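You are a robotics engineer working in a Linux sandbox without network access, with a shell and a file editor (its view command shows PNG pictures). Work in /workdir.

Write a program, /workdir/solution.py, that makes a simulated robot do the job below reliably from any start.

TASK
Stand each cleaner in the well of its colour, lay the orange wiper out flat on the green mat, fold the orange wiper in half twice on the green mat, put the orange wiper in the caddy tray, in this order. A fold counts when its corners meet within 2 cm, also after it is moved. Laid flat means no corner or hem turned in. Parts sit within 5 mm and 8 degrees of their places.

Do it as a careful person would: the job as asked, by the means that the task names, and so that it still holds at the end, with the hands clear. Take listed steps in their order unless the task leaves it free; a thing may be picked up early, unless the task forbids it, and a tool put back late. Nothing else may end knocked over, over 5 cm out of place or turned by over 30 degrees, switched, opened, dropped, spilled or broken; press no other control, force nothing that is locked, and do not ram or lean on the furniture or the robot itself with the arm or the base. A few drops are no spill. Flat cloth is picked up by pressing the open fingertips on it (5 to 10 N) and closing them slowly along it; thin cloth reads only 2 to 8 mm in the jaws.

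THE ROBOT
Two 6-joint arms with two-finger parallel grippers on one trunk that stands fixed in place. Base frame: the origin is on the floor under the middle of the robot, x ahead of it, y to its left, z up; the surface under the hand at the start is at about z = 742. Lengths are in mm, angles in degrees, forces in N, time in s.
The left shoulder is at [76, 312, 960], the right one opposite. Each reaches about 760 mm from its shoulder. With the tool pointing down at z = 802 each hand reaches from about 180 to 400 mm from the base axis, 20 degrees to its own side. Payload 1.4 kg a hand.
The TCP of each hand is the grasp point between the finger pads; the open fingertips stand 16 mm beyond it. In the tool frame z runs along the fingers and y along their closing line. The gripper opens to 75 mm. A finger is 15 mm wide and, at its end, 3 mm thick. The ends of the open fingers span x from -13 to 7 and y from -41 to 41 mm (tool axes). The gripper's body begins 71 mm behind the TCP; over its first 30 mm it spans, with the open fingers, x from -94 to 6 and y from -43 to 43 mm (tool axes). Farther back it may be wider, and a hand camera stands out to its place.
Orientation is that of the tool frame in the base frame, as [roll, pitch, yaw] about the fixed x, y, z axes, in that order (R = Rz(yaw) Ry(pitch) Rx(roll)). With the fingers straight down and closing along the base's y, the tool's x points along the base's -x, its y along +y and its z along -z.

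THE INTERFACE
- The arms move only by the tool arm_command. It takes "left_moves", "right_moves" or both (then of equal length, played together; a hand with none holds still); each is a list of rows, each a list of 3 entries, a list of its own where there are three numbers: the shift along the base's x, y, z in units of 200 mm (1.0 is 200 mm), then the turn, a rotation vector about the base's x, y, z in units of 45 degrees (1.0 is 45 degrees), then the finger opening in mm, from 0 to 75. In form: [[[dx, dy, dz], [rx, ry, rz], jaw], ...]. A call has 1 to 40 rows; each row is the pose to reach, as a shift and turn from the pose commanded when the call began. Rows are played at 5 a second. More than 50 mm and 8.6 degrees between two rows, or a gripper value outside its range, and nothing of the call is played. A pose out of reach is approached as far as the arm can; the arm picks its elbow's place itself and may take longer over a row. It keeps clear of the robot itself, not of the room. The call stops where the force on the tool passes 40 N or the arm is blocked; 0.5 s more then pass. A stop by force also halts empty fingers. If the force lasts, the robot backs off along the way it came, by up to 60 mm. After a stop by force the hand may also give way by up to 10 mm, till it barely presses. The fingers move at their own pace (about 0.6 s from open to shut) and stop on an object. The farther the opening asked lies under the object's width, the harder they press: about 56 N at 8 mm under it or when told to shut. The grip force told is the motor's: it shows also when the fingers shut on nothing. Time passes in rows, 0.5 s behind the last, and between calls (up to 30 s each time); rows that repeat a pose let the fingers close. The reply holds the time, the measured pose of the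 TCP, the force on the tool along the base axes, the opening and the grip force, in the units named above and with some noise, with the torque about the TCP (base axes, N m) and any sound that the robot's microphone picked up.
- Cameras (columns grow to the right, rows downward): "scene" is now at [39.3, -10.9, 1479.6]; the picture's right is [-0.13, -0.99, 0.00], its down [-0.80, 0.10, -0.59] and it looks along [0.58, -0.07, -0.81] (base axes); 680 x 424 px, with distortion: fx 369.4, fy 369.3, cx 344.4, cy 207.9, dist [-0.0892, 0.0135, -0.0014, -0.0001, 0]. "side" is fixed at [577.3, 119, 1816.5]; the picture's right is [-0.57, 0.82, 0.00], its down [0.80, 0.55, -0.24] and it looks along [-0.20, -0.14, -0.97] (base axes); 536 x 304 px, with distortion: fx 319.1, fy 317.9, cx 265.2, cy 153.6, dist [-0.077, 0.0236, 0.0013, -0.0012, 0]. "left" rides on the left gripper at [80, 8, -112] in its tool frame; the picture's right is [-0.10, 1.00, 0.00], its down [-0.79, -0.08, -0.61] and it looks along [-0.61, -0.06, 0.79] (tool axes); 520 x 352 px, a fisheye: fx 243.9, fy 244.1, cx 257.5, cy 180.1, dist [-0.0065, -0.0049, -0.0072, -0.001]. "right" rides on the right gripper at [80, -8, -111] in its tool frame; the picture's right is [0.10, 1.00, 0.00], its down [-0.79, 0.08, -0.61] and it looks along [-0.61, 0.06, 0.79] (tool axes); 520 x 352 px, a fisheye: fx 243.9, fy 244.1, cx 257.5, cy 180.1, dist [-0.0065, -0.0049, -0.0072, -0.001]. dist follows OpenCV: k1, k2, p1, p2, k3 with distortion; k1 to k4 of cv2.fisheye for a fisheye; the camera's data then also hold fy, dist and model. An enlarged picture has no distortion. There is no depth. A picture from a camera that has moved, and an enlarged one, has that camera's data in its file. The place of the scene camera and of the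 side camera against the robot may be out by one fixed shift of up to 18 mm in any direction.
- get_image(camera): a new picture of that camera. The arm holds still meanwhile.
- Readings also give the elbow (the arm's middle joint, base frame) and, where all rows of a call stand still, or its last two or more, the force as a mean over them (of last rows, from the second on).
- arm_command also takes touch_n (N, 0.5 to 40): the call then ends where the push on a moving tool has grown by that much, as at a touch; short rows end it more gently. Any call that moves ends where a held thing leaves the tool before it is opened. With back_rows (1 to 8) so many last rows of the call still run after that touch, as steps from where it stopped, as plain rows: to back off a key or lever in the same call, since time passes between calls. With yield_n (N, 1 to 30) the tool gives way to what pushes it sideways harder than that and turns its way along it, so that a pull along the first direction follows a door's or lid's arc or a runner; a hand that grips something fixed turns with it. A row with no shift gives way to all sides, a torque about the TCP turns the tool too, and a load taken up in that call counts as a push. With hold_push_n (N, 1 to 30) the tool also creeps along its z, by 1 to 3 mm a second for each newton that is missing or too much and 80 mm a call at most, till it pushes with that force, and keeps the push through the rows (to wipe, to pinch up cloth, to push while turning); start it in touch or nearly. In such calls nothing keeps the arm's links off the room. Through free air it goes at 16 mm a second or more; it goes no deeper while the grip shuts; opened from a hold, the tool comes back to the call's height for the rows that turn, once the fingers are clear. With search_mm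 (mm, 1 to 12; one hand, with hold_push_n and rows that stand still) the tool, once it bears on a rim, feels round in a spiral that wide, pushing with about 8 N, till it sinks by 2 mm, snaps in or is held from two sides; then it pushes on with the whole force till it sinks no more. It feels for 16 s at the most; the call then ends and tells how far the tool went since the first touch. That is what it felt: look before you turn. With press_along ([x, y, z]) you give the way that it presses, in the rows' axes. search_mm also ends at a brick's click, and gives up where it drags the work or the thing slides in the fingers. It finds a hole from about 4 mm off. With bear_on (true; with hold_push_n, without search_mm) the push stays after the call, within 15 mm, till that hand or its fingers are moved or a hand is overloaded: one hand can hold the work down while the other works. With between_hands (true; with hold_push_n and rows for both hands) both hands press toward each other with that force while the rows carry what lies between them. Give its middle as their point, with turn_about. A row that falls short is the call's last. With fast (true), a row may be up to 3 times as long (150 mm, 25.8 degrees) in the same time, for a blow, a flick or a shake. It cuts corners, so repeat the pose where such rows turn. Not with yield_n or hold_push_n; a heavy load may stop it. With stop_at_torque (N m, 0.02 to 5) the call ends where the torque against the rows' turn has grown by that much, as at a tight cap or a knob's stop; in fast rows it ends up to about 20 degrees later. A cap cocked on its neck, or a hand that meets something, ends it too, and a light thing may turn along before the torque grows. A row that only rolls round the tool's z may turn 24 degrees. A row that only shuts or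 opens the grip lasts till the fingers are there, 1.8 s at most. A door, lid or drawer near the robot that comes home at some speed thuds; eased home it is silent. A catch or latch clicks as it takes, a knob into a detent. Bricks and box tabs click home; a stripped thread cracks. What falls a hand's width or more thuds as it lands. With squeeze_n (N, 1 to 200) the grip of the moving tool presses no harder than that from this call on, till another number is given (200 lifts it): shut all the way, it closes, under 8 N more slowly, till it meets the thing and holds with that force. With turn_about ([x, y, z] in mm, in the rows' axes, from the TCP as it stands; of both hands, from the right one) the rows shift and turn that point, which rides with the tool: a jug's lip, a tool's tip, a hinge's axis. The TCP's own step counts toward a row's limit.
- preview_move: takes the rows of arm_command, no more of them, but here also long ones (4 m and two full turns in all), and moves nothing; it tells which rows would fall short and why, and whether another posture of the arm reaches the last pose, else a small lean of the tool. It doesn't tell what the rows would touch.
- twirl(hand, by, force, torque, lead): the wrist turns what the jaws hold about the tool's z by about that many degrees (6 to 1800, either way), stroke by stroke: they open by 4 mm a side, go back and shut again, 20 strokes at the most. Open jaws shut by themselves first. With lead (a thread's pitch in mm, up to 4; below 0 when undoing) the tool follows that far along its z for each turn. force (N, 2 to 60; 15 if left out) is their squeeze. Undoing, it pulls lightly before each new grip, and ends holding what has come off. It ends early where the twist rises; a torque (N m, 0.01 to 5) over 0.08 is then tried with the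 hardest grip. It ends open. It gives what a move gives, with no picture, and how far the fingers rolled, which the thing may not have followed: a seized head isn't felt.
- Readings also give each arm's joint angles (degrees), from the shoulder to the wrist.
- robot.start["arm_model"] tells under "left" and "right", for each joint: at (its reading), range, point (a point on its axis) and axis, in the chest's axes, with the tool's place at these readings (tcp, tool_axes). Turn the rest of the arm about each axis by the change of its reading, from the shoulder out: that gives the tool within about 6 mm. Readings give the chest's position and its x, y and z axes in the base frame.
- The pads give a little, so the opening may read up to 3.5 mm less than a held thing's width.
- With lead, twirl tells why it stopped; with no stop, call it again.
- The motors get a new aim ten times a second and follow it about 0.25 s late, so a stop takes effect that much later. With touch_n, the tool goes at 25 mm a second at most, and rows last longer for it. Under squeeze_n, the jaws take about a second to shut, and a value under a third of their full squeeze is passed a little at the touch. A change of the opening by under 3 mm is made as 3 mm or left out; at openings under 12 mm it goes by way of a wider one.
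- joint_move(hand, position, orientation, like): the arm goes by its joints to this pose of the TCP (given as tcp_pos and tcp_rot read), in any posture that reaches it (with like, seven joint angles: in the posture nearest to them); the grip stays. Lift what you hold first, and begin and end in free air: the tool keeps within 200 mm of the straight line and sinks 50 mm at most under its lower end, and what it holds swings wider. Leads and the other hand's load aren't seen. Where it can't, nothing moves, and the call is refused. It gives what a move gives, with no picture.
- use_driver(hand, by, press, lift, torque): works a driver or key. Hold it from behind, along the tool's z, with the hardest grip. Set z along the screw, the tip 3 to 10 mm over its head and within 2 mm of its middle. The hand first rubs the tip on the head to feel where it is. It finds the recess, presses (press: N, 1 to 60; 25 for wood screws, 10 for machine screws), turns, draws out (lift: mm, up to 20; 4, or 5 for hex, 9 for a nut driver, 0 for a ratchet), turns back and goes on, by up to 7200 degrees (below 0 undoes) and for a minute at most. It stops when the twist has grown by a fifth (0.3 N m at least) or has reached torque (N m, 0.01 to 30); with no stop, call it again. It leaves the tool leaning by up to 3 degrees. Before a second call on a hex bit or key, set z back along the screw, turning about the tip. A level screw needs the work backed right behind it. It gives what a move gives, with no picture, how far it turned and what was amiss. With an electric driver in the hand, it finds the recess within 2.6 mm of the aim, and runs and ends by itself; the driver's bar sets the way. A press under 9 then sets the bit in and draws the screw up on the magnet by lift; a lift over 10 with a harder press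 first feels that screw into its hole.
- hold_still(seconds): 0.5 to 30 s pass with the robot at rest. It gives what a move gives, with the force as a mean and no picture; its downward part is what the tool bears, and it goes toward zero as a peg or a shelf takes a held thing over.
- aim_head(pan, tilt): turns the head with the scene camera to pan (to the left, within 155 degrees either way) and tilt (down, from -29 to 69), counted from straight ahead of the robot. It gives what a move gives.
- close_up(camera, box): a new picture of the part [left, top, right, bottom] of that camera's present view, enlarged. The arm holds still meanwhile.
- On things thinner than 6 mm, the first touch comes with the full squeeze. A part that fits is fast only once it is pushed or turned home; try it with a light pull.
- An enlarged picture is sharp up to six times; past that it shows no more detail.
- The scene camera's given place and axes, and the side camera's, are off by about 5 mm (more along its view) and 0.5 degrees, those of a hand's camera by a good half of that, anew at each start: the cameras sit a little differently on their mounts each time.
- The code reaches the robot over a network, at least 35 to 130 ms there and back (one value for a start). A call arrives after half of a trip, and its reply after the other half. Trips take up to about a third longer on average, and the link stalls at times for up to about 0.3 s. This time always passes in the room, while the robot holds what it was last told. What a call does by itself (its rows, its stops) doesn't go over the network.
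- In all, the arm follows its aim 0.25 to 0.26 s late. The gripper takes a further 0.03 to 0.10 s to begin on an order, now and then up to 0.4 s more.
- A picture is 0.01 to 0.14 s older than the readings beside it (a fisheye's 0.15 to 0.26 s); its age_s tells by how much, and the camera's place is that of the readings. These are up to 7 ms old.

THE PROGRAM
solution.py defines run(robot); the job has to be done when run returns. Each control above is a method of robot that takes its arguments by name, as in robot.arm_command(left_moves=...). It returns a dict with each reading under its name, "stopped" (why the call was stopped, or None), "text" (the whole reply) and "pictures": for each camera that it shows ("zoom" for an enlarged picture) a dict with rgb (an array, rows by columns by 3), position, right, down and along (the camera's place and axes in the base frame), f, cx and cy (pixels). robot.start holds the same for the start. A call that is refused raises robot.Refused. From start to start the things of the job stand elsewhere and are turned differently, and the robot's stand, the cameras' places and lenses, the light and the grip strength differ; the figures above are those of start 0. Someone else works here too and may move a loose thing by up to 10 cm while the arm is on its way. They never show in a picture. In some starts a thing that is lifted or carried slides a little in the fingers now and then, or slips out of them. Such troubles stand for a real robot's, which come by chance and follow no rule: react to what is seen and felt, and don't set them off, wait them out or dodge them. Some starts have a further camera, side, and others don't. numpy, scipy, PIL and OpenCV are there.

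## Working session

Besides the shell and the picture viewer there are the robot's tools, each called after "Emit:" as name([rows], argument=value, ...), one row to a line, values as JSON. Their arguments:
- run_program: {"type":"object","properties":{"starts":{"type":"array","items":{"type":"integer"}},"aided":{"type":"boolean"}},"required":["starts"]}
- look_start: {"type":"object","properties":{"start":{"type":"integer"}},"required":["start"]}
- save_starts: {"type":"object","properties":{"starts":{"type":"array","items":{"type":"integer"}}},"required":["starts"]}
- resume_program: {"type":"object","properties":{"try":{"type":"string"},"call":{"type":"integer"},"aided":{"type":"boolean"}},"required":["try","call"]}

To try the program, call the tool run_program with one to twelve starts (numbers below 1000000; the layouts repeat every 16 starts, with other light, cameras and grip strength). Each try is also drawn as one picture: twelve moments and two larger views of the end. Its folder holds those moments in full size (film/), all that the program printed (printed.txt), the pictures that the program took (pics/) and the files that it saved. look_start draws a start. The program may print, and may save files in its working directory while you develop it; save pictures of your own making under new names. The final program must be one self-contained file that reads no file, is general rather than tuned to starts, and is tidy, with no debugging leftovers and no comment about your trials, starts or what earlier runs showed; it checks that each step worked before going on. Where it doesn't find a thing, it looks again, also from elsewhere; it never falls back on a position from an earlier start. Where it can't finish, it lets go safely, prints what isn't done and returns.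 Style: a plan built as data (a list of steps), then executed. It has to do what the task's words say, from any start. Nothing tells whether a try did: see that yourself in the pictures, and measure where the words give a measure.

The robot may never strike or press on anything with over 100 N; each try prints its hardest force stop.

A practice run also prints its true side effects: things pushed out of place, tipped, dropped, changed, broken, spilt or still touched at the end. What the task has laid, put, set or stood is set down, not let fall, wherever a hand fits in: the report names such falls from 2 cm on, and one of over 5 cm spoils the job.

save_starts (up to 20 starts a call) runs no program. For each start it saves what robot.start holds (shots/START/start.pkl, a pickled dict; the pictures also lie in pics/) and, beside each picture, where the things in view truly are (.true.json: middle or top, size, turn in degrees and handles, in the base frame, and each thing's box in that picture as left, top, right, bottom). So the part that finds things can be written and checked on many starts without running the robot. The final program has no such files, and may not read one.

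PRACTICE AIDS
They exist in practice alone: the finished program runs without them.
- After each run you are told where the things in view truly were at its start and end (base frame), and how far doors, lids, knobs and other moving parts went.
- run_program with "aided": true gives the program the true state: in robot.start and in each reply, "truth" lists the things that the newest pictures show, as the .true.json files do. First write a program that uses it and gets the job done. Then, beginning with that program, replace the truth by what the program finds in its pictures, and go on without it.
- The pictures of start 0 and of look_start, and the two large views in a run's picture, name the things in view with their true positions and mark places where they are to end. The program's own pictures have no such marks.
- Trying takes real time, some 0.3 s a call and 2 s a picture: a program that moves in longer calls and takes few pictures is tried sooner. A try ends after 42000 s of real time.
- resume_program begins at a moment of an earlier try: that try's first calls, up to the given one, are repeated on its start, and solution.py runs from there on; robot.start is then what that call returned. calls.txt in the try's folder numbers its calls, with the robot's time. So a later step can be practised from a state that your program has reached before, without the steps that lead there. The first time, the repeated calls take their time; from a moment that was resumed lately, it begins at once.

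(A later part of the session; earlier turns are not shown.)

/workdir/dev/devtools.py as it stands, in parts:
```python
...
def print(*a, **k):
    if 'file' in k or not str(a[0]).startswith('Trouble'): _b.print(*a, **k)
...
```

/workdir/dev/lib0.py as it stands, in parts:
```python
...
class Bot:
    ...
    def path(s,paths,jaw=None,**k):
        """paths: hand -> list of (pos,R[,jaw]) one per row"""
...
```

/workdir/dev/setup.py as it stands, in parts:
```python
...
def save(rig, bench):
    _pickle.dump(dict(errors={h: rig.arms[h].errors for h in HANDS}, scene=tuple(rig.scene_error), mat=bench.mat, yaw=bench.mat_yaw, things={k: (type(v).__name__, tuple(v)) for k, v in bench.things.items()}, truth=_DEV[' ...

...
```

View /workdir/v/m.png

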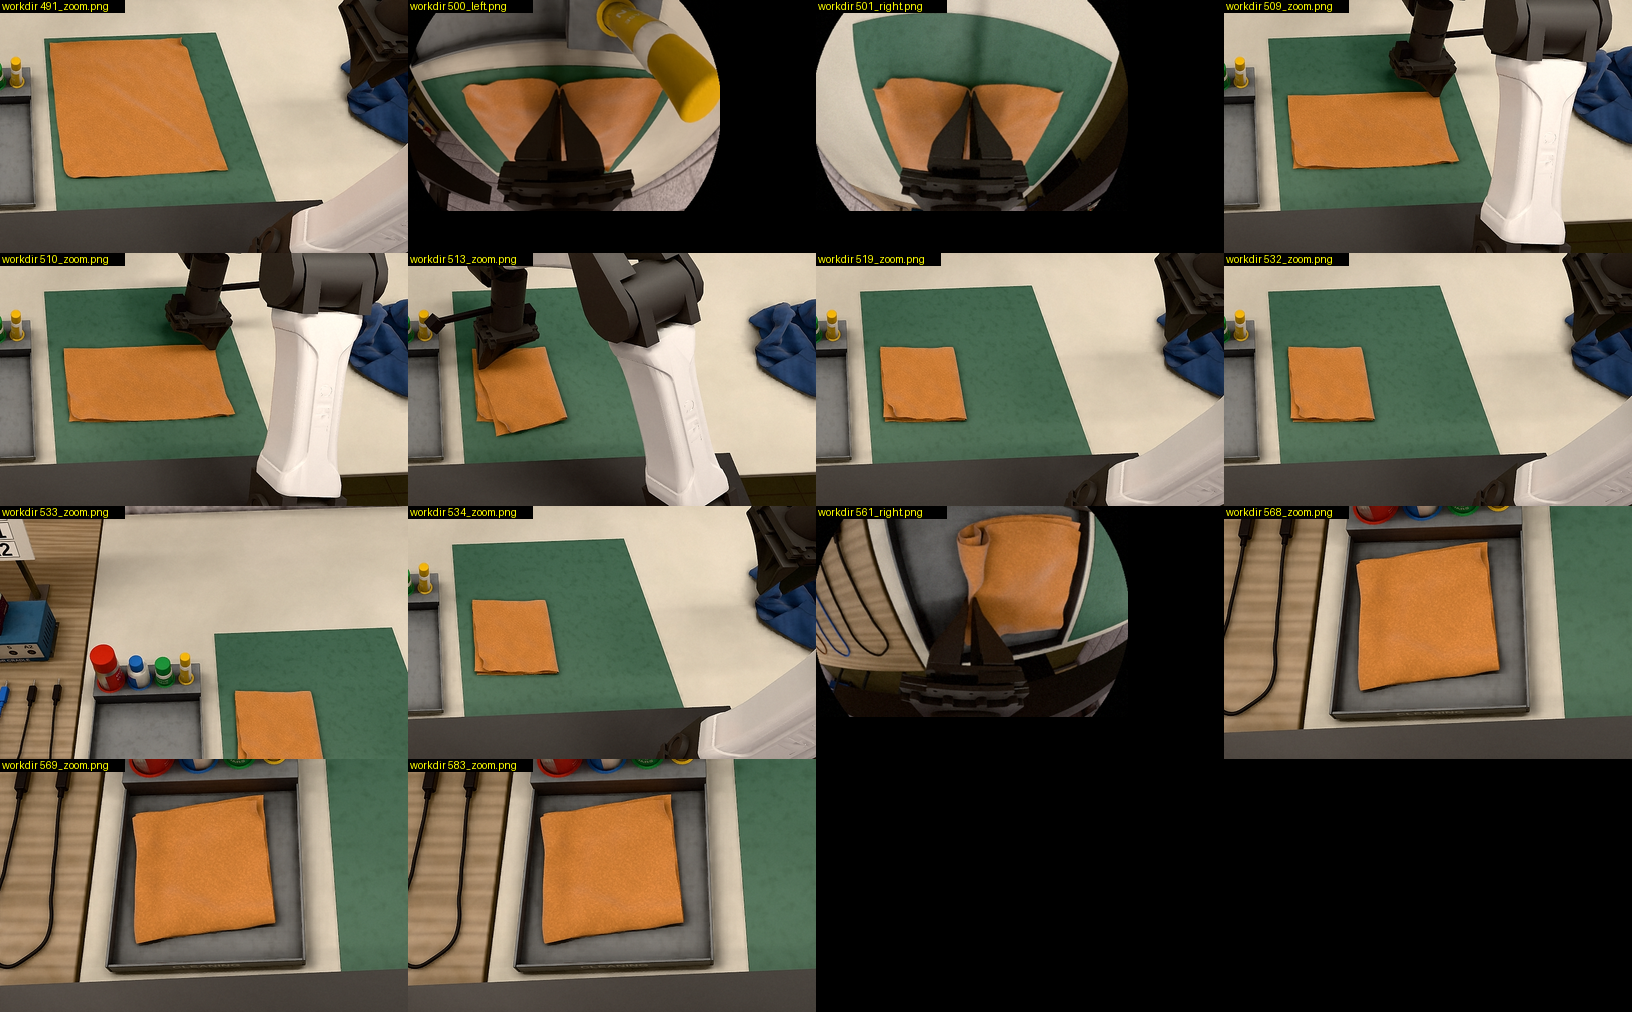

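```bash
cd /workdir; python - <<'E'
from PIL import Image
d='runs/146_start289/pics/'
ims=[]
for f,b in (('491',(260,30,380,130)),('519',(80,200,200,300)),('532',(80,200,200,300)),('569',(380,30,500,130)),('583',(380,30,500,130))):
    ims.append(Image.open(d+f+'_zoom.png').crop(b).resize((360,300),Image.BICUBIC))
d='runs/146_start283/'
o=Image.new('RGB',(1800,1060))
for i,m in enumerate(ims): o.paste(m,(360*i,0))
import glob
for i,f in enumerate(['pics/120_zoom.png','pics/123_left.png','pics/124_zoom.png','pics/134_zoom.png','film/06_198s.png','film/11_666s.png']):
    o.paste(Image.open(d+f).convert('RGB').resize((600,375)),(600*(i%3),305+378*(i//3)))
o.save('v/m.png')
E
```

```text
(no output)
```

View /workdir/v/m.png

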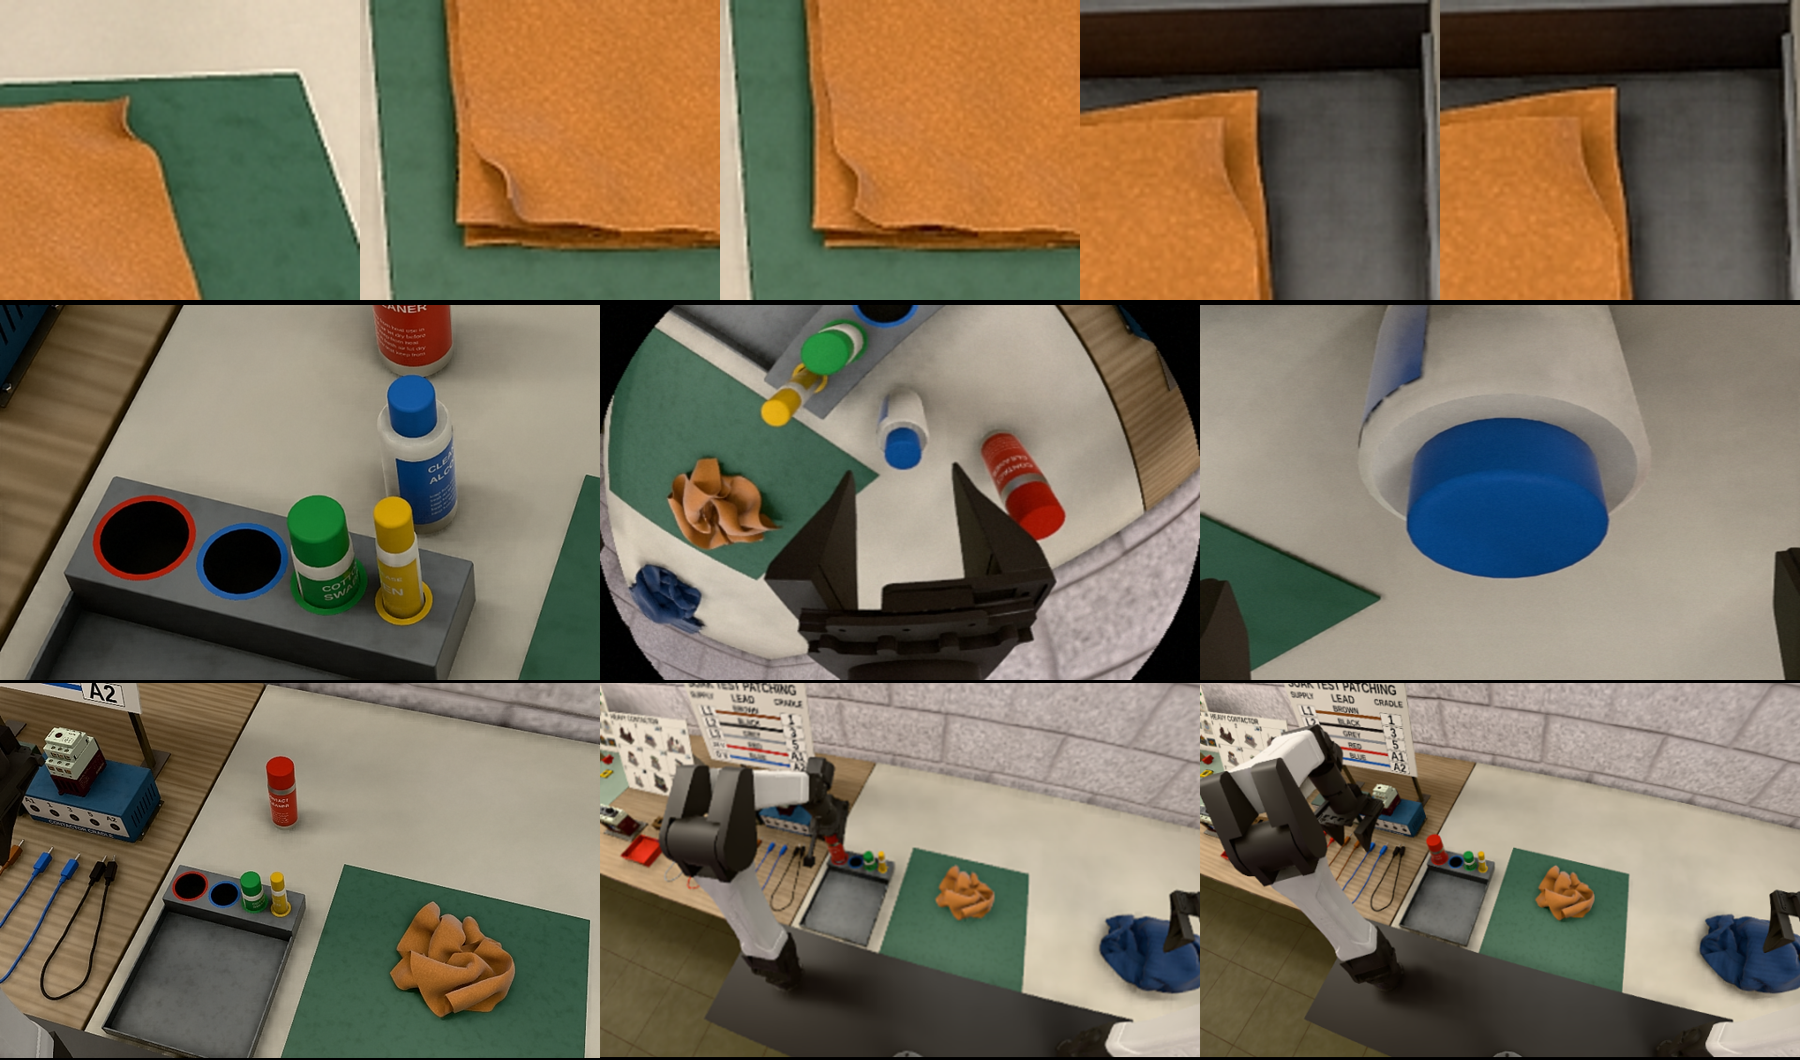

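```bash
cd /workdir; grep -v '#dev$' src/70_spread.py | sed -n '/def is_flat/,$p' | head -230; grep -n -A14 -E "def (slide|press|raise_hands|hover)\(" src/6*.py | grep -v '#dev$' | cut -d- -f3- | head -80
```

```text
    def is_flat(self, shape=None):
        shape = shape or self.outline()
        corners = shape.quad(0)
        hems = np.roll(corners, -1, axis=0) - corners
        off_mat = np.maximum(abs(shape.points - self.bench.mat).max(axis=1) - MAT_SIZE / 2, 0)
        return (self.laid and shape.share > max(0.953 - 0.002 * self.wear, 0.935)
                and all(shape.bluntness() < np.minimum(vec(11, 9.5, 11, 11) + self.wear * vec(0.3, 0.5, 0.3, 0.8), 17))
                and abs(heading(hems[0] - hems[2])) < 15 and off_mat.mean() < 6 and not self.strokes(shape))

    def open_up(self, shape):
        """Make one move that brings the wiper nearer to lying flat."""
        strokes = self.strokes(shape)
        self.stroked += 1
        if strokes:
            for stroke in strokes:
                self.stroke(*stroke)
            return
        # A finger that comes from outside takes all layers. Where the wiper lies double, or where that got no
        # farther, both fingers come down on the top layer.
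        stuck = not self.top_only and shape.share < min(self.shares[-1] + 0.05, 0.82)
        self.top_only = len(self.last_held) == 2 and (stuck or 0.42 < shape.share < 0.56)
        patience = 3 if shape.share < 0.42 else 20
        stalled = len(self.shares) > patience and shape.share < self.shares[-patience] + 0.05
        stances = self.last_held and not stalled and self.mishaps < (5 if shape.share > 0.7 else 2) and self.pair(shape)
        self.mishaps, self.laid = self.mishaps + 1, False
        if stances:
            self.lay(stances)
        else:
            self.drag(shape)
            self.shares = []
        self.shares.append(shape.share)
        self.wear += shape.share > 0.87
        self.mishaps = 0

    def spread(self):
        for _ in self.rounds:
            shape = self.outline()
            if self.is_flat(shape):
                return
            self.open_up(shape)
157:    def hover(self, stances, height=13):







1])




170:    def press(self, hands, force, rows=8):











182:    def slide(self, goals, force=2):


 self.rig.tip(hand)[:2] for hand, goal in goals.items()}



189:    def raise_hands(self, hands, height=30):











 MAT_Z - 3, -6, 6))
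```

```bash
cd /workdir; stat -c '%y %n' old/clean_146.py solution.py | cut -c12-19,36-; for d in runs/146_start* ; do echo $d $(stat -c %y $d/pics/000_scene.png | cut -c12-19) $(stat -c %y $d/solution.py | cut -c12-19) $(stat -c %y $d/film.png | cut -c12-19) $(tail -1 $d/calls.txt | cut -d' ' -f2); done; grep -n "rounds" solution.py
```

```text
01:34:28 old/clean_146.py
01:34:28 solution.py
runs/146_start280 00:00:00 01:35:23 00:00:00 534.4
runs/146_start281 00:00:00 01:35:25 00:00:00 1198.0
runs/146_start282 00:00:00 01:35:25 00:00:00 552.7
runs/146_start283 00:00:00 01:35:22 00:00:00 666.3
runs/146_start284 00:00:00 01:35:07 00:00:00 693.8
runs/146_start285 00:00:00 01:35:07 00:00:00 845.4
runs/146_start286 00:00:00 01:35:24 00:00:00 715.9
runs/146_start287 00:00:00 01:35:07 00:00:00 921.2
runs/146_start288 00:00:00 01:35:07 00:00:00 690.2
runs/146_start289 00:00:00 01:35:05 00:00:00 1002.0
runs/146_start290 00:00:00 01:35:07 00:00:00 808.6
runs/146_start291 00:00:00 01:35:25 00:00:00 3216.4
1571:        self.rounds = iter(range(64))  # for all tries together
1790:        for _ in self.rounds:
```

```bash
cd /workdir; cmp solution.py old/clean_146.py && echo same; ls -d runs/147* 2>/dev/null
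```

```text
same
```

Emit:
save_starts(starts=[290])

```text
shots/290: start.pkl, pics/000_scene.true.json, pics/000_right.true.json, pics/000_left.true.json, pics/000_side.true.json
```

Emit:
run_program(starts=[292,293,294,295,296,297,298,299,300,301])

```text
start 292: the program ran to its end; ended at 877 s after 447 calls; force stops 0; side effects: none; picture: runs/149_start292/film.png
truly, at the start (base frame, mm): contact cleaner can middle [597.0, 49.0, 802.0], turned 171.0 degrees; alcohol bottle middle [563.0, 124.0, 790.0], turned -55.0 degrees; swab tube middle [652.0, 206.0, 785.0], turned 133.0 degrees; grease pen middle [546.0, 229.0, 795.0], turned -71.0 degrees; orange wiper middle [374.0, -259.0, 764.0], its own corners [[440.0, -171.0, 743.0], [433.0, -275.0, 743.0], [349.0, -303.0, 743.0], [384.0, -199.0, 774.0]], 25% lying open; green mat top [360.0, -195.0, 742.0], turned 90.0 degrees; caddy tray top [294.0, 130.0, 744.0], turned 90.0 degrees; blue lead middle [294.0, 433.0, 743.0]; brown lead middle [294.0, 535.0, 743.0]; black lead middle [294.0, 331.0, 743.0]; blue plug middle [422.0, 457.0, 746.0], turned -90.0 degrees; blue plug middle [422.0, 409.0, 746.0], turned -90.0 degrees; brown plug middle [422.0, 511.0, 746.0], turned -90.0 degrees; black plug middle [422.0, 355.0, 746.0], turned -90.0 degrees; brown plug middle [422.0, 559.0, 746.0], turned -90.0 degrees; black plug middle [422.0, 307.0, 746.0], turned -90.0 degrees
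truly, at the end (base frame, mm): contact cleaner can middle [424.0, 197.0, 807.0], turned 134.0 degrees; alcohol bottle middle [424.0, 143.0, 795.0], turned -85.0 degrees; swab tube middle [423.0, 96.0, 790.0], turned 63.0 degrees; grease pen middle [424.0, 56.0, 800.0], turned -87.0 degrees; orange wiper middle [302.0, 133.0, 748.0], its own corners [[361.0, 53.0, 748.0], [364.0, 61.0, 745.0], [360.0, 55.0, 745.0], [359.0, 54.0, 747.0]], 26% lying open; green mat top [360.0, -195.0, 742.0], turned 90.0 degrees; caddy tray top [294.0, 130.0, 744.0], turned 90.0 degrees; brown lead middle [294.0, 535.0, 743.0]; blue lead middle [294.0, 433.0, 743.0]; brown plug middle [422.0, 511.0, 746.0], turned -90.0 degrees; blue plug middle [422.0, 457.0, 746.0], turned -90.0 degrees; brown plug middle [422.0, 559.0, 746.0], turned -90.0 degrees; blue plug middle [422.0, 409.0, 746.0], turned -90.0 degrees; black lead middle [294.0, 331.0, 743.0]; black plug middle [422.0, 355.0, 746.0], turned -90.0 degrees; blue work t-shirt middle [374.0, -716.0, 786.0], its own corners (two of the hem, then the upper outer ends) [[472.0, -759.0, 742.0], [440.0, -740.0, 741.0], [470.0, -676.0, 770.0], [470.0, -691.0, 744.0]], the middle of its top edge [315.0, -695.0, 819.0], 12% lying open

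start 293: the program ran to its end; ended at 1045 s after 542 calls; force stops 0; side effects: none; picture: runs/149_start293/film.png
truly, at the start (base frame, mm): contact cleaner can middle [640.0, 17.0, 802.0], turned 154.0 degrees; alcohol bottle middle [683.0, 239.0, 790.0], turned -113.0 degrees; swab tube middle [545.0, 164.0, 785.0], turned 22.0 degrees; grease pen middle [657.0, 170.0, 795.0], turned -68.0 degrees; orange wiper middle [361.0, -152.0, 758.0], its own corners [[442.0, -71.0, 743.0], [426.0, -159.0, 743.0], [303.0, -197.0, 743.0], [318.0, -79.0, 757.0]], 27% lying open; green mat top [410.0, -145.0, 742.0], turned 90.0 degrees; caddy tray top [344.0, 180.0, 744.0], turned 90.0 degrees; blue lead middle [344.0, 483.0, 743.0]; black lead middle [344.0, 381.0, 743.0]; brown lead middle [344.0, 585.0, 743.0]; blue plug middle [472.0, 459.0, 746.0], turned -90.0 degrees; blue plug middle [472.0, 507.0, 746.0], turned -90.0 degrees; black plug middle [472.0, 405.0, 746.0], turned -90.0 degrees; brown plug middle [472.0, 561.0, 746.0], turned -90.0 degrees; black plug middle [472.0, 357.0, 746.0], turned -90.0 degrees; brown plug middle [472.0, 609.0, 746.0], turned -90.0 degrees
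truly, at the end (base frame, mm): contact cleaner can middle [474.0, 247.0, 807.0], turned 96.0 degrees; alcohol bottle middle [474.0, 194.0, 795.0], turned 177.0 degrees; swab tube middle [474.0, 147.0, 790.0], turned 22.0 degrees; grease pen middle [474.0, 106.0, 800.0], turned -89.0 degrees; orange wiper middle [344.0, 175.0, 748.0], its own corners [[408.0, 99.0, 745.0], [402.0, 99.0, 756.0], [404.0, 94.0, 749.0], [404.0, 97.0, 747.0]], 26% lying open; green mat top [410.0, -145.0, 742.0], turned 90.0 degrees; caddy tray top [344.0, 180.0, 744.0], turned 90.0 degrees; blue lead middle [344.0, 483.0, 743.0]; brown lead middle [344.0, 585.0, 743.0]; black lead middle [344.0, 381.0, 743.0]; blue plug middle [472.0, 507.0, 746.0], turned -90.0 degrees; blue plug middle [472.0, 459.0, 746.0], turned -90.0 degrees; blue work t-shirt middle [424.0, -666.0, 786.0], its own corners (two of the hem, then the upper outer ends) [[522.0, -709.0, 742.0], [490.0, -690.0, 741.0], [520.0, -626.0, 770.0], [520.0, -641.0, 744.0]], the middle of its top edge [365.0, -645.0, 819.0], 12% lying open; brown plug middle [472.0, 561.0, 746.0], turned -90.0 degrees; black plug middle [472.0, 405.0, 746.0], turned -90.0 degrees; brown plug middle [472.0, 609.0, 746.0], turned -90.0 degrees
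Trouble: the fingers have missed the wiper.

start 294: the program ran to its end; ended at 1203 s after 579 calls; force stops 0; side effects: none; picture: runs/149_start294/film.png
truly, at the start (base frame, mm): contact cleaner can middle [587.0, 210.0, 802.0], turned 2.0 degrees; alcohol bottle middle [613.0, 109.0, 790.0], turned 24.0 degrees; swab tube middle [500.0, 162.0, 785.0], turned -124.0 degrees; grease pen middle [533.0, 257.0, 795.0], turned -83.0 degrees; orange wiper middle [363.0, -131.0, 758.0], its own corners [[467.0, -79.0, 747.0], [430.0, -154.0, 743.0], [305.0, -154.0, 743.0], [248.0, -85.0, 743.0]], 30% lying open; green mat top [360.0, -145.0, 742.0], turned 90.0 degrees; caddy tray top [294.0, 180.0, 744.0], turned 90.0 degrees; cleaning caddy middle [325.0, 180.0, 759.0], turned -90.0 degrees; black plug middle [422.0, 357.0, 746.0], turned -90.0 degrees; black lead middle [294.0, 381.0, 743.0]; black plug middle [422.0, 405.0, 746.0], turned -90.0 degrees; blue plug middle [422.0, 459.0, 746.0], turned -90.0 degrees; blue lead middle [294.0, 483.0, 743.0]; blue plug middle [422.0, 507.0, 746.0], turned -90.0 degrees; brown plug middle [422.0, 561.0, 746.0], turned -90.0 degrees
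truly, at the end (base frame, mm): contact cleaner can middle [423.0, 247.0, 807.0], turned -69.0 degrees; alcohol bottle middle [424.0, 193.0, 795.0], turned -54.0 degrees; swab tube middle [423.0, 147.0, 790.0], turned -14.0 degrees; grease pen middle [423.0, 107.0, 800.0], turned 146.0 degrees; orange wiper middle [300.0, 172.0, 748.0], its own corners [[365.0, 96.0, 746.0], [365.0, 98.0, 748.0], [363.0, 94.0, 751.0], [365.0, 111.0, 765.0]], 25% lying open; green mat top [360.0, -145.0, 742.0], turned 90.0 degrees; caddy tray top [294.0, 180.0, 744.0], turned 90.0 degrees; blue lead middle [294.0, 483.0, 743.0]; brown lead middle [294.0, 585.0, 743.0]; black lead middle [294.0, 381.0, 743.0]; blue plug middle [422.0, 507.0, 746.0], turned -90.0 degrees; blue plug middle [422.0, 459.0, 746.0], turned -90.0 degrees; brown plug middle [422.0, 561.0, 746.0], turned -90.0 degrees; blue work t-shirt middle [374.0, -666.0, 786.0], its own corners (two of the hem, then the upper outer ends) [[473.0, -709.0, 742.0], [440.0, -690.0, 741.0], [471.0, -626.0, 770.0], [470.0, -641.0, 744.0]], the middle of its top edge [315.0, -645.0, 819.0], 12% lying open; black plug middle [422.0, 405.0, 746.0], turned -90.0 degrees; brown plug middle [422.0, 609.0, 746.0], turned -90.0 degrees

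start 295: the program ran to its end; ended at 1016 s after 531 calls; force stops 0; side effects: none; picture: runs/149_start295/film.png
truly, at the start (base frame, mm): contact cleaner can middle [645.0, 68.0, 802.0], turned -102.0 degrees; alcohol bottle middle [666.0, 194.0, 790.0], turned 33.0 degrees; swab tube middle [633.0, 260.0, 785.0], turned -95.0 degrees; grease pen middle [547.0, 226.0, 795.0], turned -104.0 degrees; orange wiper middle [417.0, -175.0, 760.0], its own corners [[520.0, -158.0, 743.0], [464.0, -223.0, 743.0], [378.0, -210.0, 743.0], [403.0, -65.0, 752.0]], 25% lying open; green mat top [410.0, -145.0, 742.0], turned 90.0 degrees; caddy tray top [344.0, 180.0, 744.0], turned 90.0 degrees; blue lead middle [344.0, 483.0, 743.0]; black lead middle [344.0, 381.0, 743.0]; brown lead middle [344.0, 585.0, 743.0]; blue plug middle [472.0, 459.0, 746.0], turned -90.0 degrees; blue plug middle [472.0, 507.0, 746.0], turned -90.0 degrees; black plug middle [472.0, 405.0, 746.0], turned -90.0 degrees; brown plug middle [472.0, 561.0, 746.0], turned -90.0 degrees; black plug middle [472.0, 357.0, 746.0], turned -90.0 degrees; brown plug middle [472.0, 609.0, 746.0], turned -90.0 degrees
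truly, at the end (base frame, mm): contact cleaner can middle [473.0, 247.0, 807.0], turned -141.0 degrees; alcohol bottle middle [474.0, 193.0, 795.0], turned -36.0 degrees; swab tube middle [474.0, 147.0, 790.0], turned -154.0 degrees; grease pen middle [472.0, 107.0, 800.0], turned -124.0 degrees; orange wiper middle [344.0, 172.0, 748.0], its own corners [[403.0, 94.0, 747.0], [404.0, 97.0, 745.0], [409.0, 97.0, 758.0], [408.0, 98.0, 754.0]], 26% lying open; green mat top [410.0, -145.0, 742.0], turned 90.0 degrees; caddy tray top [344.0, 180.0, 744.0], turned 90.0 degrees; blue lead middle [344.0, 483.0, 743.0]; brown lead middle [344.0, 585.0, 743.0]; black lead middle [344.0, 381.0, 743.0]; blue plug middle [472.0, 507.0, 746.0], turned -90.0 degrees; blue plug middle [472.0, 459.0, 746.0], turned -90.0 degrees; brown plug middle [472.0, 561.0, 746.0], turned -90.0 degrees; blue work t-shirt middle [424.0, -666.0, 786.0], its own corners (two of the hem, then the upper outer ends) [[523.0, -709.0, 742.0], [490.0, -690.0, 741.0], [521.0, -626.0, 770.0], [520.0, -640.0, 744.0]], the middle of its top edge [365.0, -645.0, 819.0], 12% lying open; black plug middle [472.0, 405.0, 746.0], turned -90.0 degrees; brown plug middle [472.0, 609.0, 746.0], turned -90.0 degrees
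Trouble: the fingers have missed the wiper.

start 296: the program ran to its end; ended at 592 s after 340 calls; force stops 0; side effects: none; picture: runs/149_start296/film.png
truly, at the start (base frame, mm): contact cleaner can middle [688.0, 130.0, 802.0], turned 134.0 degrees; alcohol bottle middle [607.0, 211.0, 790.0], turned -26.0 degrees; swab tube middle [502.0, 162.0, 785.0], turned -116.0 degrees; grease pen middle [617.0, 310.0, 795.0], turned -88.0 degrees; orange wiper middle [334.0, -63.0, 764.0], its own corners [[382.0, 26.0, 750.0], [389.0, -71.0, 743.0], [308.0, -124.0, 743.0], [319.0, 15.0, 789.0]], 21% lying open; green mat top [360.0, -95.0, 742.0], turned 90.0 degrees; caddy tray top [294.0, 230.0, 744.0], turned 90.0 degrees; cleaning caddy middle [325.0, 230.0, 759.0], turned -90.0 degrees; black plug middle [422.0, 407.0, 746.0], turned -90.0 degrees; black lead middle [294.0, 431.0, 743.0]; black plug middle [422.0, 455.0, 746.0], turned -90.0 degrees; blue plug middle [422.0, 509.0, 746.0], turned -90.0 degrees; blue lead middle [294.0, 533.0, 743.0]; blue plug middle [422.0, 557.0, 746.0], turned -90.0 degrees
truly, at the end (base frame, mm): contact cleaner can middle [423.0, 297.0, 807.0], turned 84.0 degrees; alcohol bottle middle [424.0, 244.0, 795.0], turned -96.0 degrees; swab tube middle [423.0, 198.0, 790.0], turned -116.0 degrees; grease pen middle [424.0, 156.0, 800.0], turned -107.0 degrees; orange wiper middle [295.0, 215.0, 748.0], its own corners [[361.0, 145.0, 745.0], [362.0, 146.0, 747.0], [359.0, 135.0, 749.0], [362.0, 143.0, 754.0]], 26% lying open; green mat top [360.0, -95.0, 742.0], turned 90.0 degrees; caddy tray top [294.0, 230.0, 744.0], turned 90.0 degrees; blue lead middle [294.0, 533.0, 743.0]; black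 lead middle [294.0, 431.0, 743.0]; blue work t-shirt middle [374.0, -616.0, 786.0], its own corners (two of the hem, then the upper outer ends) [[472.0, -659.0, 742.0], [440.0, -640.0, 741.0], [470.0, -576.0, 770.0], [470.0, -591.0, 744.0]], the middle of its top edge [315.0, -595.0, 819.0], 12% lying open; blue plug middle [422.0, 509.0, 746.0], turned -90.0 degrees; black plug middle [422.0, 455.0, 746.0], turned -90.0 degrees; blue plug middle [422.0, 557.0, 746.0], turned -90.0 degrees; black plug middle [422.0, 407.0, 746.0], turned -90.0 degrees; brown lead middle [294.0, 635.0, 743.0]; brown plug middle [422.0, 611.0, 746.0], turned -90.0 degrees
Trouble: the fingers have missed the wiper.

start 297: the program ran to its end; ended at 695 s after 385 calls; force stops 0; side effects: none; picture: runs/149_start297/film.png
truly, at the start (base frame, mm): contact cleaner can middle [624.0, 85.0, 802.0], turned 12.0 degrees; alcohol bottle middle [555.0, 56.0, 790.0], turned 8.0 degrees; swab tube middle [574.0, 169.0, 785.0], turned -34.0 degrees; grease pen middle [667.0, 160.0, 795.0], turned -120.0 degrees; orange wiper middle [423.0, -177.0, 762.0], its own corners [[484.0, -103.0, 751.0], [480.0, -197.0, 743.0], [365.0, -209.0, 743.0], [421.0, -99.0, 752.0]], 22% lying open; green mat top [410.0, -195.0, 742.0], turned 90.0 degrees; caddy tray top [344.0, 130.0, 744.0], turned 90.0 degrees; blue lead middle [344.0, 433.0, 743.0]; brown lead middle [344.0, 535.0, 743.0]; black lead middle [344.0, 331.0, 743.0]; blue plug middle [472.0, 457.0, 746.0], turned -90.0 degrees; blue plug middle [472.0, 409.0, 746.0], turned -90.0 degrees; brown plug middle [472.0, 511.0, 746.0], turned -90.0 degrees; black plug middle [472.0, 355.0, 746.0], turned -90.0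 degrees; brown plug middle [472.0, 559.0, 746.0], turned -90.0 degrees; black plug middle [472.0, 307.0, 746.0], turned -90.0 degrees
truly, at the end (base frame, mm): contact cleaner can middle [474.0, 199.0, 807.0], turned -8.0 degrees; alcohol bottle middle [473.0, 143.0, 795.0], turned -101.0 degrees; swab tube middle [473.0, 96.0, 790.0], turned -94.0 degrees; grease pen middle [474.0, 57.0, 800.0], turned -121.0 degrees; orange wiper middle [358.0, 119.0, 748.0], its own corners [[429.0, 51.0, 748.0], [428.0, 52.0, 754.0], [431.0, 51.0, 757.0], [429.0, 54.0, 745.0]], 25% lying open; green mat top [410.0, -195.0, 742.0], turned 90.0 degrees; caddy tray top [344.0, 130.0, 744.0], turned 90.0 degrees; brown lead middle [344.0, 535.0, 743.0]; blue lead middle [344.0, 433.0, 743.0]; brown plug middle [472.0, 511.0, 746.0], turned -90.0 degrees; blue plug middle [472.0, 457.0, 746.0], turned -90.0 degrees; black lead middle [344.0, 331.0, 743.0]; brown plug middle [472.0, 559.0, 746.0], turned -90.0 degrees; blue plug middle [472.0, 409.0, 746.0], turned -90.0 degrees; black plug middle [472.0, 355.0, 746.0], turned -90.0 degrees; blue work t-shirt middle [424.0, -716.0, 786.0], its own corners (two of the hem, then the upper outer ends) [[522.0, -759.0, 742.0], [490.0, -740.0, 741.0], [520.0, -676.0, 770.0], [520.0, -691.0, 744.0]], the middle of its top edge [365.0, -695.0, 819.0], 12% lying open

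start 298: the program ran to its end; ended at 730 s after 384 calls; force stops 0; side effects: none; picture: runs/149_start298/film.png
truly, at the start (base frame, mm): contact cleaner can middle [686.0, -32.0, 802.0], turned 31.0 degrees; alcohol bottle middle [717.0, 133.0, 790.0], turned -144.0 degrees; swab tube middle [542.0, 122.0, 785.0], turned -55.0 degrees; grease pen middle [527.0, 226.0, 795.0], turned -98.0 degrees; orange wiper middle [358.0, -252.0, 759.0], its own corners [[478.0, -240.0, 743.0], [410.0, -305.0, 743.0], [278.0, -251.0, 743.0], [297.0, -155.0, 743.0]], 29% lying open; green mat top [360.0, -195.0, 742.0], turned 90.0 degrees; caddy tray top [294.0, 130.0, 744.0], turned 90.0 degrees; blue lead middle [294.0, 433.0, 743.0]; brown lead middle [294.0, 535.0, 743.0]; black lead middle [294.0, 331.0, 743.0]; blue plug middle [422.0, 457.0, 746.0], turned -90.0 degrees; blue plug middle [422.0, 409.0, 746.0], turned -90.0 degrees; brown plug middle [422.0, 511.0, 746.0], turned -90.0 degrees; black plug middle [422.0, 355.0, 746.0], turned -90.0 degrees; brown plug middle [422.0, 559.0, 746.0], turned -90.0 degrees; black plug middle [422.0, 307.0, 746.0], turned -90.0 degrees
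truly, at the end (base frame, mm): contact cleaner can middle [424.0, 197.0, 807.0], turned -8.0 degrees; alcohol bottle middle [424.0, 143.0, 795.0], turned 145.0 degrees; swab tube middle [424.0, 96.0, 790.0], turned -126.0 degrees; grease pen middle [423.0, 57.0, 800.0], turned -118.0 degrees; orange wiper middle [297.0, 143.0, 748.0], its own corners [[369.0, 71.0, 745.0], [368.0, 73.0, 755.0], [365.0, 80.0, 745.0], [363.0, 77.0, 746.0]], 26% lying open; green mat top [360.0, -195.0, 742.0], turned 90.0 degrees; caddy tray top [294.0, 130.0, 744.0], turned 90.0 degrees; brown lead middle [294.0, 535.0, 743.0]; blue lead middle [294.0, 433.0, 743.0]; brown plug middle [422.0, 511.0, 746.0], turned -90.0 degrees; blue plug middle [422.0, 457.0, 746.0], turned -90.0 degrees; brown plug middle [422.0, 559.0, 746.0], turned -90.0 degrees; blue plug middle [422.0, 409.0, 746.0], turned -90.0 degrees; black lead middle [294.0, 331.0, 743.0]; black plug middle [422.0, 355.0, 746.0], turned -90.0 degrees; blue work t-shirt middle [374.0, -716.0, 786.0], its own corners (two of the hem, then the upper outer ends) [[472.0, -759.0, 742.0], [440.0, -740.0, 741.0], [470.0, -676.0, 770.0], [470.0, -691.0, 744.0]], the middle of its top edge [315.0, -695.0, 819.0], 12% lying open

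start 299: the program ran to its end; ended at 1022 s after 514 calls; force stops 1, the hardest at 40 N; side effects: none; picture: runs/149_start299/film.png
truly, at the start (base frame, mm): contact cleaner can middle [611.0, 264.0, 802.0], turned -97.0 degrees; alcohol bottle middle [505.0, 226.0, 790.0], turned -3.0 degrees; swab tube middle [613.0, 140.0, 785.0], turned 56.0 degrees; grease pen middle [596.0, 348.0, 795.0], turned -112.0 degrees; orange wiper middle [417.0, -51.0, 760.0], its own corners [[508.0, -3.0, 756.0], [471.0, -86.0, 743.0], [354.0, -55.0, 743.0], [382.0, 34.0, 744.0]], 23% lying open; green mat top [360.0, -45.0, 742.0], turned 90.0 degrees; caddy tray top [294.0, 280.0, 744.0], turned 90.0 degrees; cleaning caddy middle [325.0, 280.0, 759.0], turned -90.0 degrees; black lead middle [294.0, 481.0, 743.0]; black plug middle [422.0, 457.0, 746.0], turned -90.0 degrees; black plug middle [422.0, 505.0, 746.0], turned -90.0 degrees; blue plug middle [422.0, 559.0, 746.0], turned -90.0 degrees; blue lead middle [294.0, 583.0, 743.0]; blue plug middle [422.0, 607.0, 746.0], turned -90.0 degrees
truly, at the end (base frame, mm): contact cleaner can middle [424.0, 348.0, 807.0], turned -178.0 degrees; alcohol bottle middle [423.0, 295.0, 795.0], turned 97.0 degrees; swab tube middle [423.0, 248.0, 790.0], turned -25.0 degrees; grease pen middle [424.0, 207.0, 800.0], turned -123.0 degrees; orange wiper middle [301.0, 281.0, 748.0], its own corners [[368.0, 207.0, 751.0], [370.0, 211.0, 748.0], [372.0, 213.0, 745.0], [367.0, 209.0, 753.0]], 26% lying open; green mat top [360.0, -45.0, 742.0], turned 90.0 degrees; caddy tray top [294.0, 280.0, 744.0], turned 90.0 degrees; blue work t-shirt middle [374.0, -566.0, 786.0], its own corners (two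 of the hem, then the upper outer ends) [[472.0, -609.0, 742.0], [440.0, -590.0, 741.0], [471.0, -526.0, 770.0], [470.0, -540.0, 744.0]], the middle of its top edge [315.0, -545.0, 819.0], 12% lying open; black lead middle [294.0, 481.0, 743.0]; blue lead middle [294.0, 583.0, 743.0]; black plug middle [422.0, 505.0, 746.0], turned -90.0 degrees; black plug middle [422.0, 457.0, 746.0], turned -90.0 degrees; blue plug middle [422.0, 559.0, 746.0], turned -90.0 degrees; blue plug middle [422.0, 607.0, 746.0], turned -90.0 degrees; brown lead middle [294.0, 685.0, 743.0]; brown plug middle [422.0, 661.0, 746.0], turned -90.0 degrees
Trouble: the fingers have missed the wiper.
Trouble: a hand has met something: stopped in row 4 (right hand): the force on the tool passed its limit at 40 N (the readings are from after the stop); the commanded pose is now the measured one.

start 300: the program ran to its end; ended at 611 s after 363 calls; force stops 0; side effects: none; picture: runs/149_start300/film.png
truly, at the start (base frame, mm): contact cleaner can middle [498.0, 245.0, 802.0], turned 94.0 degrees; alcohol bottle middle [670.0, 160.0, 790.0], turned -174.0 degrees; swab tube middle [612.0, 35.0, 785.0], turned -156.0 degrees; grease pen middle [599.0, 335.0, 795.0], turned -63.0 degrees; orange wiper middle [363.0, -74.0, 764.0], its own corners [[449.0, -59.0, 753.0], [394.0, -117.0, 743.0], [321.0, -111.0, 773.0], [349.0, 18.0, 743.0]], 22% lying open; green mat top [360.0, -45.0, 742.0], turned 90.0 degrees; caddy tray top [294.0, 280.0, 744.0], turned 90.0 degrees; black lead middle [294.0, 481.0, 743.0]; blue lead middle [294.0, 583.0, 743.0]; brown lead middle [294.0, 685.0, 743.0]; black plug middle [422.0, 505.0, 746.0], turned -90.0 degrees; black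 plug middle [422.0, 457.0, 746.0], turned -90.0 degrees; blue plug middle [422.0, 559.0, 746.0], turned -90.0 degrees; blue plug middle [422.0, 607.0, 746.0], turned -90.0 degrees; brown plug middle [422.0, 661.0, 746.0], turned -90.0 degrees; cleaning caddy middle [325.0, 280.0, 759.0], turned -90.0 degrees
truly, at the end (base frame, mm): contact cleaner can middle [423.0, 348.0, 807.0], turned 14.0 degrees; alcohol bottle middle [422.0, 295.0, 795.0], turned 107.0 degrees; swab tube middle [424.0, 247.0, 790.0], turned 154.0 degrees; grease pen middle [424.0, 207.0, 800.0], turned -73.0 degrees; orange wiper middle [304.0, 279.0, 748.0], its own corners [[380.0, 217.0, 745.0], [373.0, 213.0, 753.0], [377.0, 209.0, 751.0], [380.0, 216.0, 747.0]], 26% lying open; green mat top [360.0, -45.0, 742.0], turned 90.0 degrees; caddy tray top [294.0, 280.0, 744.0], turned 90.0 degrees; blue work t-shirt middle [374.0, -566.0, 786.0], its own corners (two of the hem, then the upper outer ends) [[472.0, -609.0, 742.0], [440.0, -590.0, 741.0], [471.0, -526.0, 770.0], [470.0, -541.0, 744.0]], the middle of its top edge [315.0, -545.0, 819.0], 12% lying open; black lead middle [294.0, 481.0, 743.0]; blue lead middle [294.0, 583.0, 743.0]; black plug middle [422.0, 505.0, 746.0], turned -90.0 degrees; black plug middle [422.0, 457.0, 746.0], turned -90.0 degrees; blue plug middle [422.0, 559.0, 746.0], turned -90.0 degrees; blue plug middle [422.0, 607.0, 746.0], turned -90.0 degrees; brown lead middle [294.0, 685.0, 743.0]; brown plug middle [422.0, 661.0, 746.0], turned -90.0 degrees

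start 301: the program ran to its end; ended at 1680 s after 834 calls; force stops 2, the hardest at 46 N; side effects: none; picture: runs/149_start301/film.png
truly, at the start (base frame, mm): contact cleaner can middle [674.0, 68.0, 802.0], turned -38.0 degrees; alcohol bottle middle [613.0, 153.0, 790.0], turned 20.0 degrees; swab tube middle [512.0, 53.0, 785.0], turned 20.0 degrees; grease pen middle [504.0, 214.0, 795.0], turned -81.0 degrees; orange wiper middle [313.0, -187.0, 757.0], its own corners [[402.0, -110.0, 745.0], [382.0, -196.0, 743.0], [289.0, -248.0, 743.0], [199.0, -129.0, 743.0]], 36% lying open; green mat top [360.0, -195.0, 742.0], turned 90.0 degrees; caddy tray top [294.0, 130.0, 744.0], turned 90.0 degrees; blue lead middle [294.0, 433.0, 743.0]; brown lead middle [294.0, 535.0, 743.0]; black lead middle [294.0, 331.0, 743.0]; blue plug middle [422.0, 457.0, 746.0], turned -90.0 degrees; blue plug middle [422.0, 409.0, 746.0], turned -90.0 degrees; brown plug middle [422.0, 511.0, 746.0], turned -90.0 degrees; black plug middle [422.0, 355.0, 746.0], turned -90.0 degrees; brown plug middle [422.0, 559.0, 746.0], turned -90.0 degrees; black plug middle [422.0, 307.0, 746.0], turned -90.0 degrees
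truly, at the end (base frame, mm): contact cleaner can middle [423.0, 197.0, 807.0], turned -71.0 degrees; alcohol bottle middle [424.0, 144.0, 795.0], turned -40.0 degrees; swab tube middle [423.0, 97.0, 790.0], turned -40.0 degrees; grease pen middle [424.0, 58.0, 800.0], turned -101.0 degrees; orange wiper middle [304.0, 128.0, 748.0], its own corners [[377.0, 55.0, 753.0], [375.0, 61.0, 754.0], [376.0, 60.0, 745.0], [374.0, 59.0, 751.0]], 25% lying open; green mat top [360.0, -195.0, 742.0], turned 90.0 degrees; caddy tray top [294.0, 130.0, 744.0], turned 90.0 degrees; brown lead middle [294.0, 535.0, 743.0]; blue lead middle [294.0, 433.0, 743.0]; brown plug middle [422.0, 511.0, 746.0], turned -90.0 degrees; blue plug middle [422.0, 457.0, 746.0], turned -90.0 degrees; brown plug middle [422.0, 559.0, 746.0], turned -90.0 degrees; blue plug middle [422.0, 409.0, 746.0], turned -90.0 degrees; black lead middle [294.0, 331.0, 743.0]; black plug middle [422.0, 355.0, 746.0], turned -90.0 degrees; blue work t-shirt middle [374.0, -716.0, 786.0], its own corners (two of the hem, then the upper outer ends) [[473.0, -759.0, 742.0], [440.0, -740.0, 741.0], [471.0, -676.0, 770.0], [470.0, -691.0, 744.0]], the middle of its top edge [315.0, -695.0, 819.0], 12% lying open
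Trouble: a move ended early: stopped in row 13 (left hand): the held thing left the tool; the commanded pose is now the measured one.
Trouble: the fingers have missed the wiper.
Trouble: a hand has met something: stopped in row 3 (right hand): the force on the tool passed its limit at 43 N (the readings are from after the stop); the commanded pose is now the measured one.
Trouble: a hand has met something: stopped in row 4 (left hand): the force on the tool passed its limit at 46 N (the readings are from after the stop); the commanded pose is now the measured one.
```

```bash
cd /workdir; python - <<'E'
import numpy as np, glob, os
from scipy.spatial.distance import pdist
from PIL import Image, ImageDraw
C={292:[[361,53,748],[364,61,745],[360,55,745],[359,54,747]],293:[[408,99,745],[402,99,756],[404,94,749],[404,97,747]],294:[[365,96,746],[365,98,748],[363,94,751],[365,111,765]],295:[[403,94,747],[404,97,745],[409,97,758],[408,98,754]],296:[[361,145,745],[362,146,747],[359,135,749],[362,143,754]],297:[[429,51,748],[428,52,754],[431,51,757],[429,54,745]],298:[[369,71,745],[368,73,755],[365,80,745],[363,77,746]],299:[[368,207,751],[370,211,748],[372,213,745],[367,209,753]],300:[[380,217,745],[373,213,753],[377,209,751],[380,216,747]],301:[[377,55,753],[375,61,754],[376,60,745],[374,59,751]]}
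for k,c in C.items(): print(k, round(pdist(np.array(c,float)).max(),1))
for name,ks in (('m',range(292,297)),('m2',range(297,302))):
    o=Image.new('RGB',(4*450,5*281))
    for r,k in enumerate(ks):
        d=f'runs/149_start{k}'; P=sorted(glob.glob(d+'/pics/*.png'),key=lambda f:int(os.path.basename(f).split('_')[0]))
        i=max(i for i,f in enumerate(P[:-1]) if f.endswith('left.png') and P[i+1].endswith('right.png'))
        for c,f in enumerate([P[i-1],P[i+2],P[i+6],sorted(glob.glob(d+'/film/*.png'))[-1]]):
            m=Image.open(f).convert('RGB').resize((450,281),Image.LANCZOS); ImageDraw.Draw(m).text((3,3),f'{k} {os.path.basename(f)}',fill=(255,0,0)); o.paste(m,(450*c,281*r))
    o.save(f'v/{name}.png')
E
cmp solution.py runs/149_start301/solution.py && echo same; grep -n -i -E "#dev|open\(|truth|pickle|LOG\(|SHOT\(|trial|\brun [0-9]|start [0-9]|layout" solution.py; grep -n -E "^(import|from) |print\(" solution.py
```

```text
292 9.1
293 12.5
294 24.2
295 13.9
296 11.6
297 12.5
298 12.6
299 10.2
300 11.4
301 9.5
same
868:    shade = cv2.GaussianBlur(np.log(np.float32(picture.rgb) + 12), (0, 0), 1.5)
6:import contextlib
7:import functools
8:import itertools
9:from collections import namedtuple
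11:import cv2
12:import numpy as np
13:from scipy import ndimage, optimize
14:from scipy.spatial import KDTree
15:from scipy.spatial.transform import Rotation
2023:        print(f"Trouble: {trouble}.")
2042:        print(f"Not done: {step.name}.")
```

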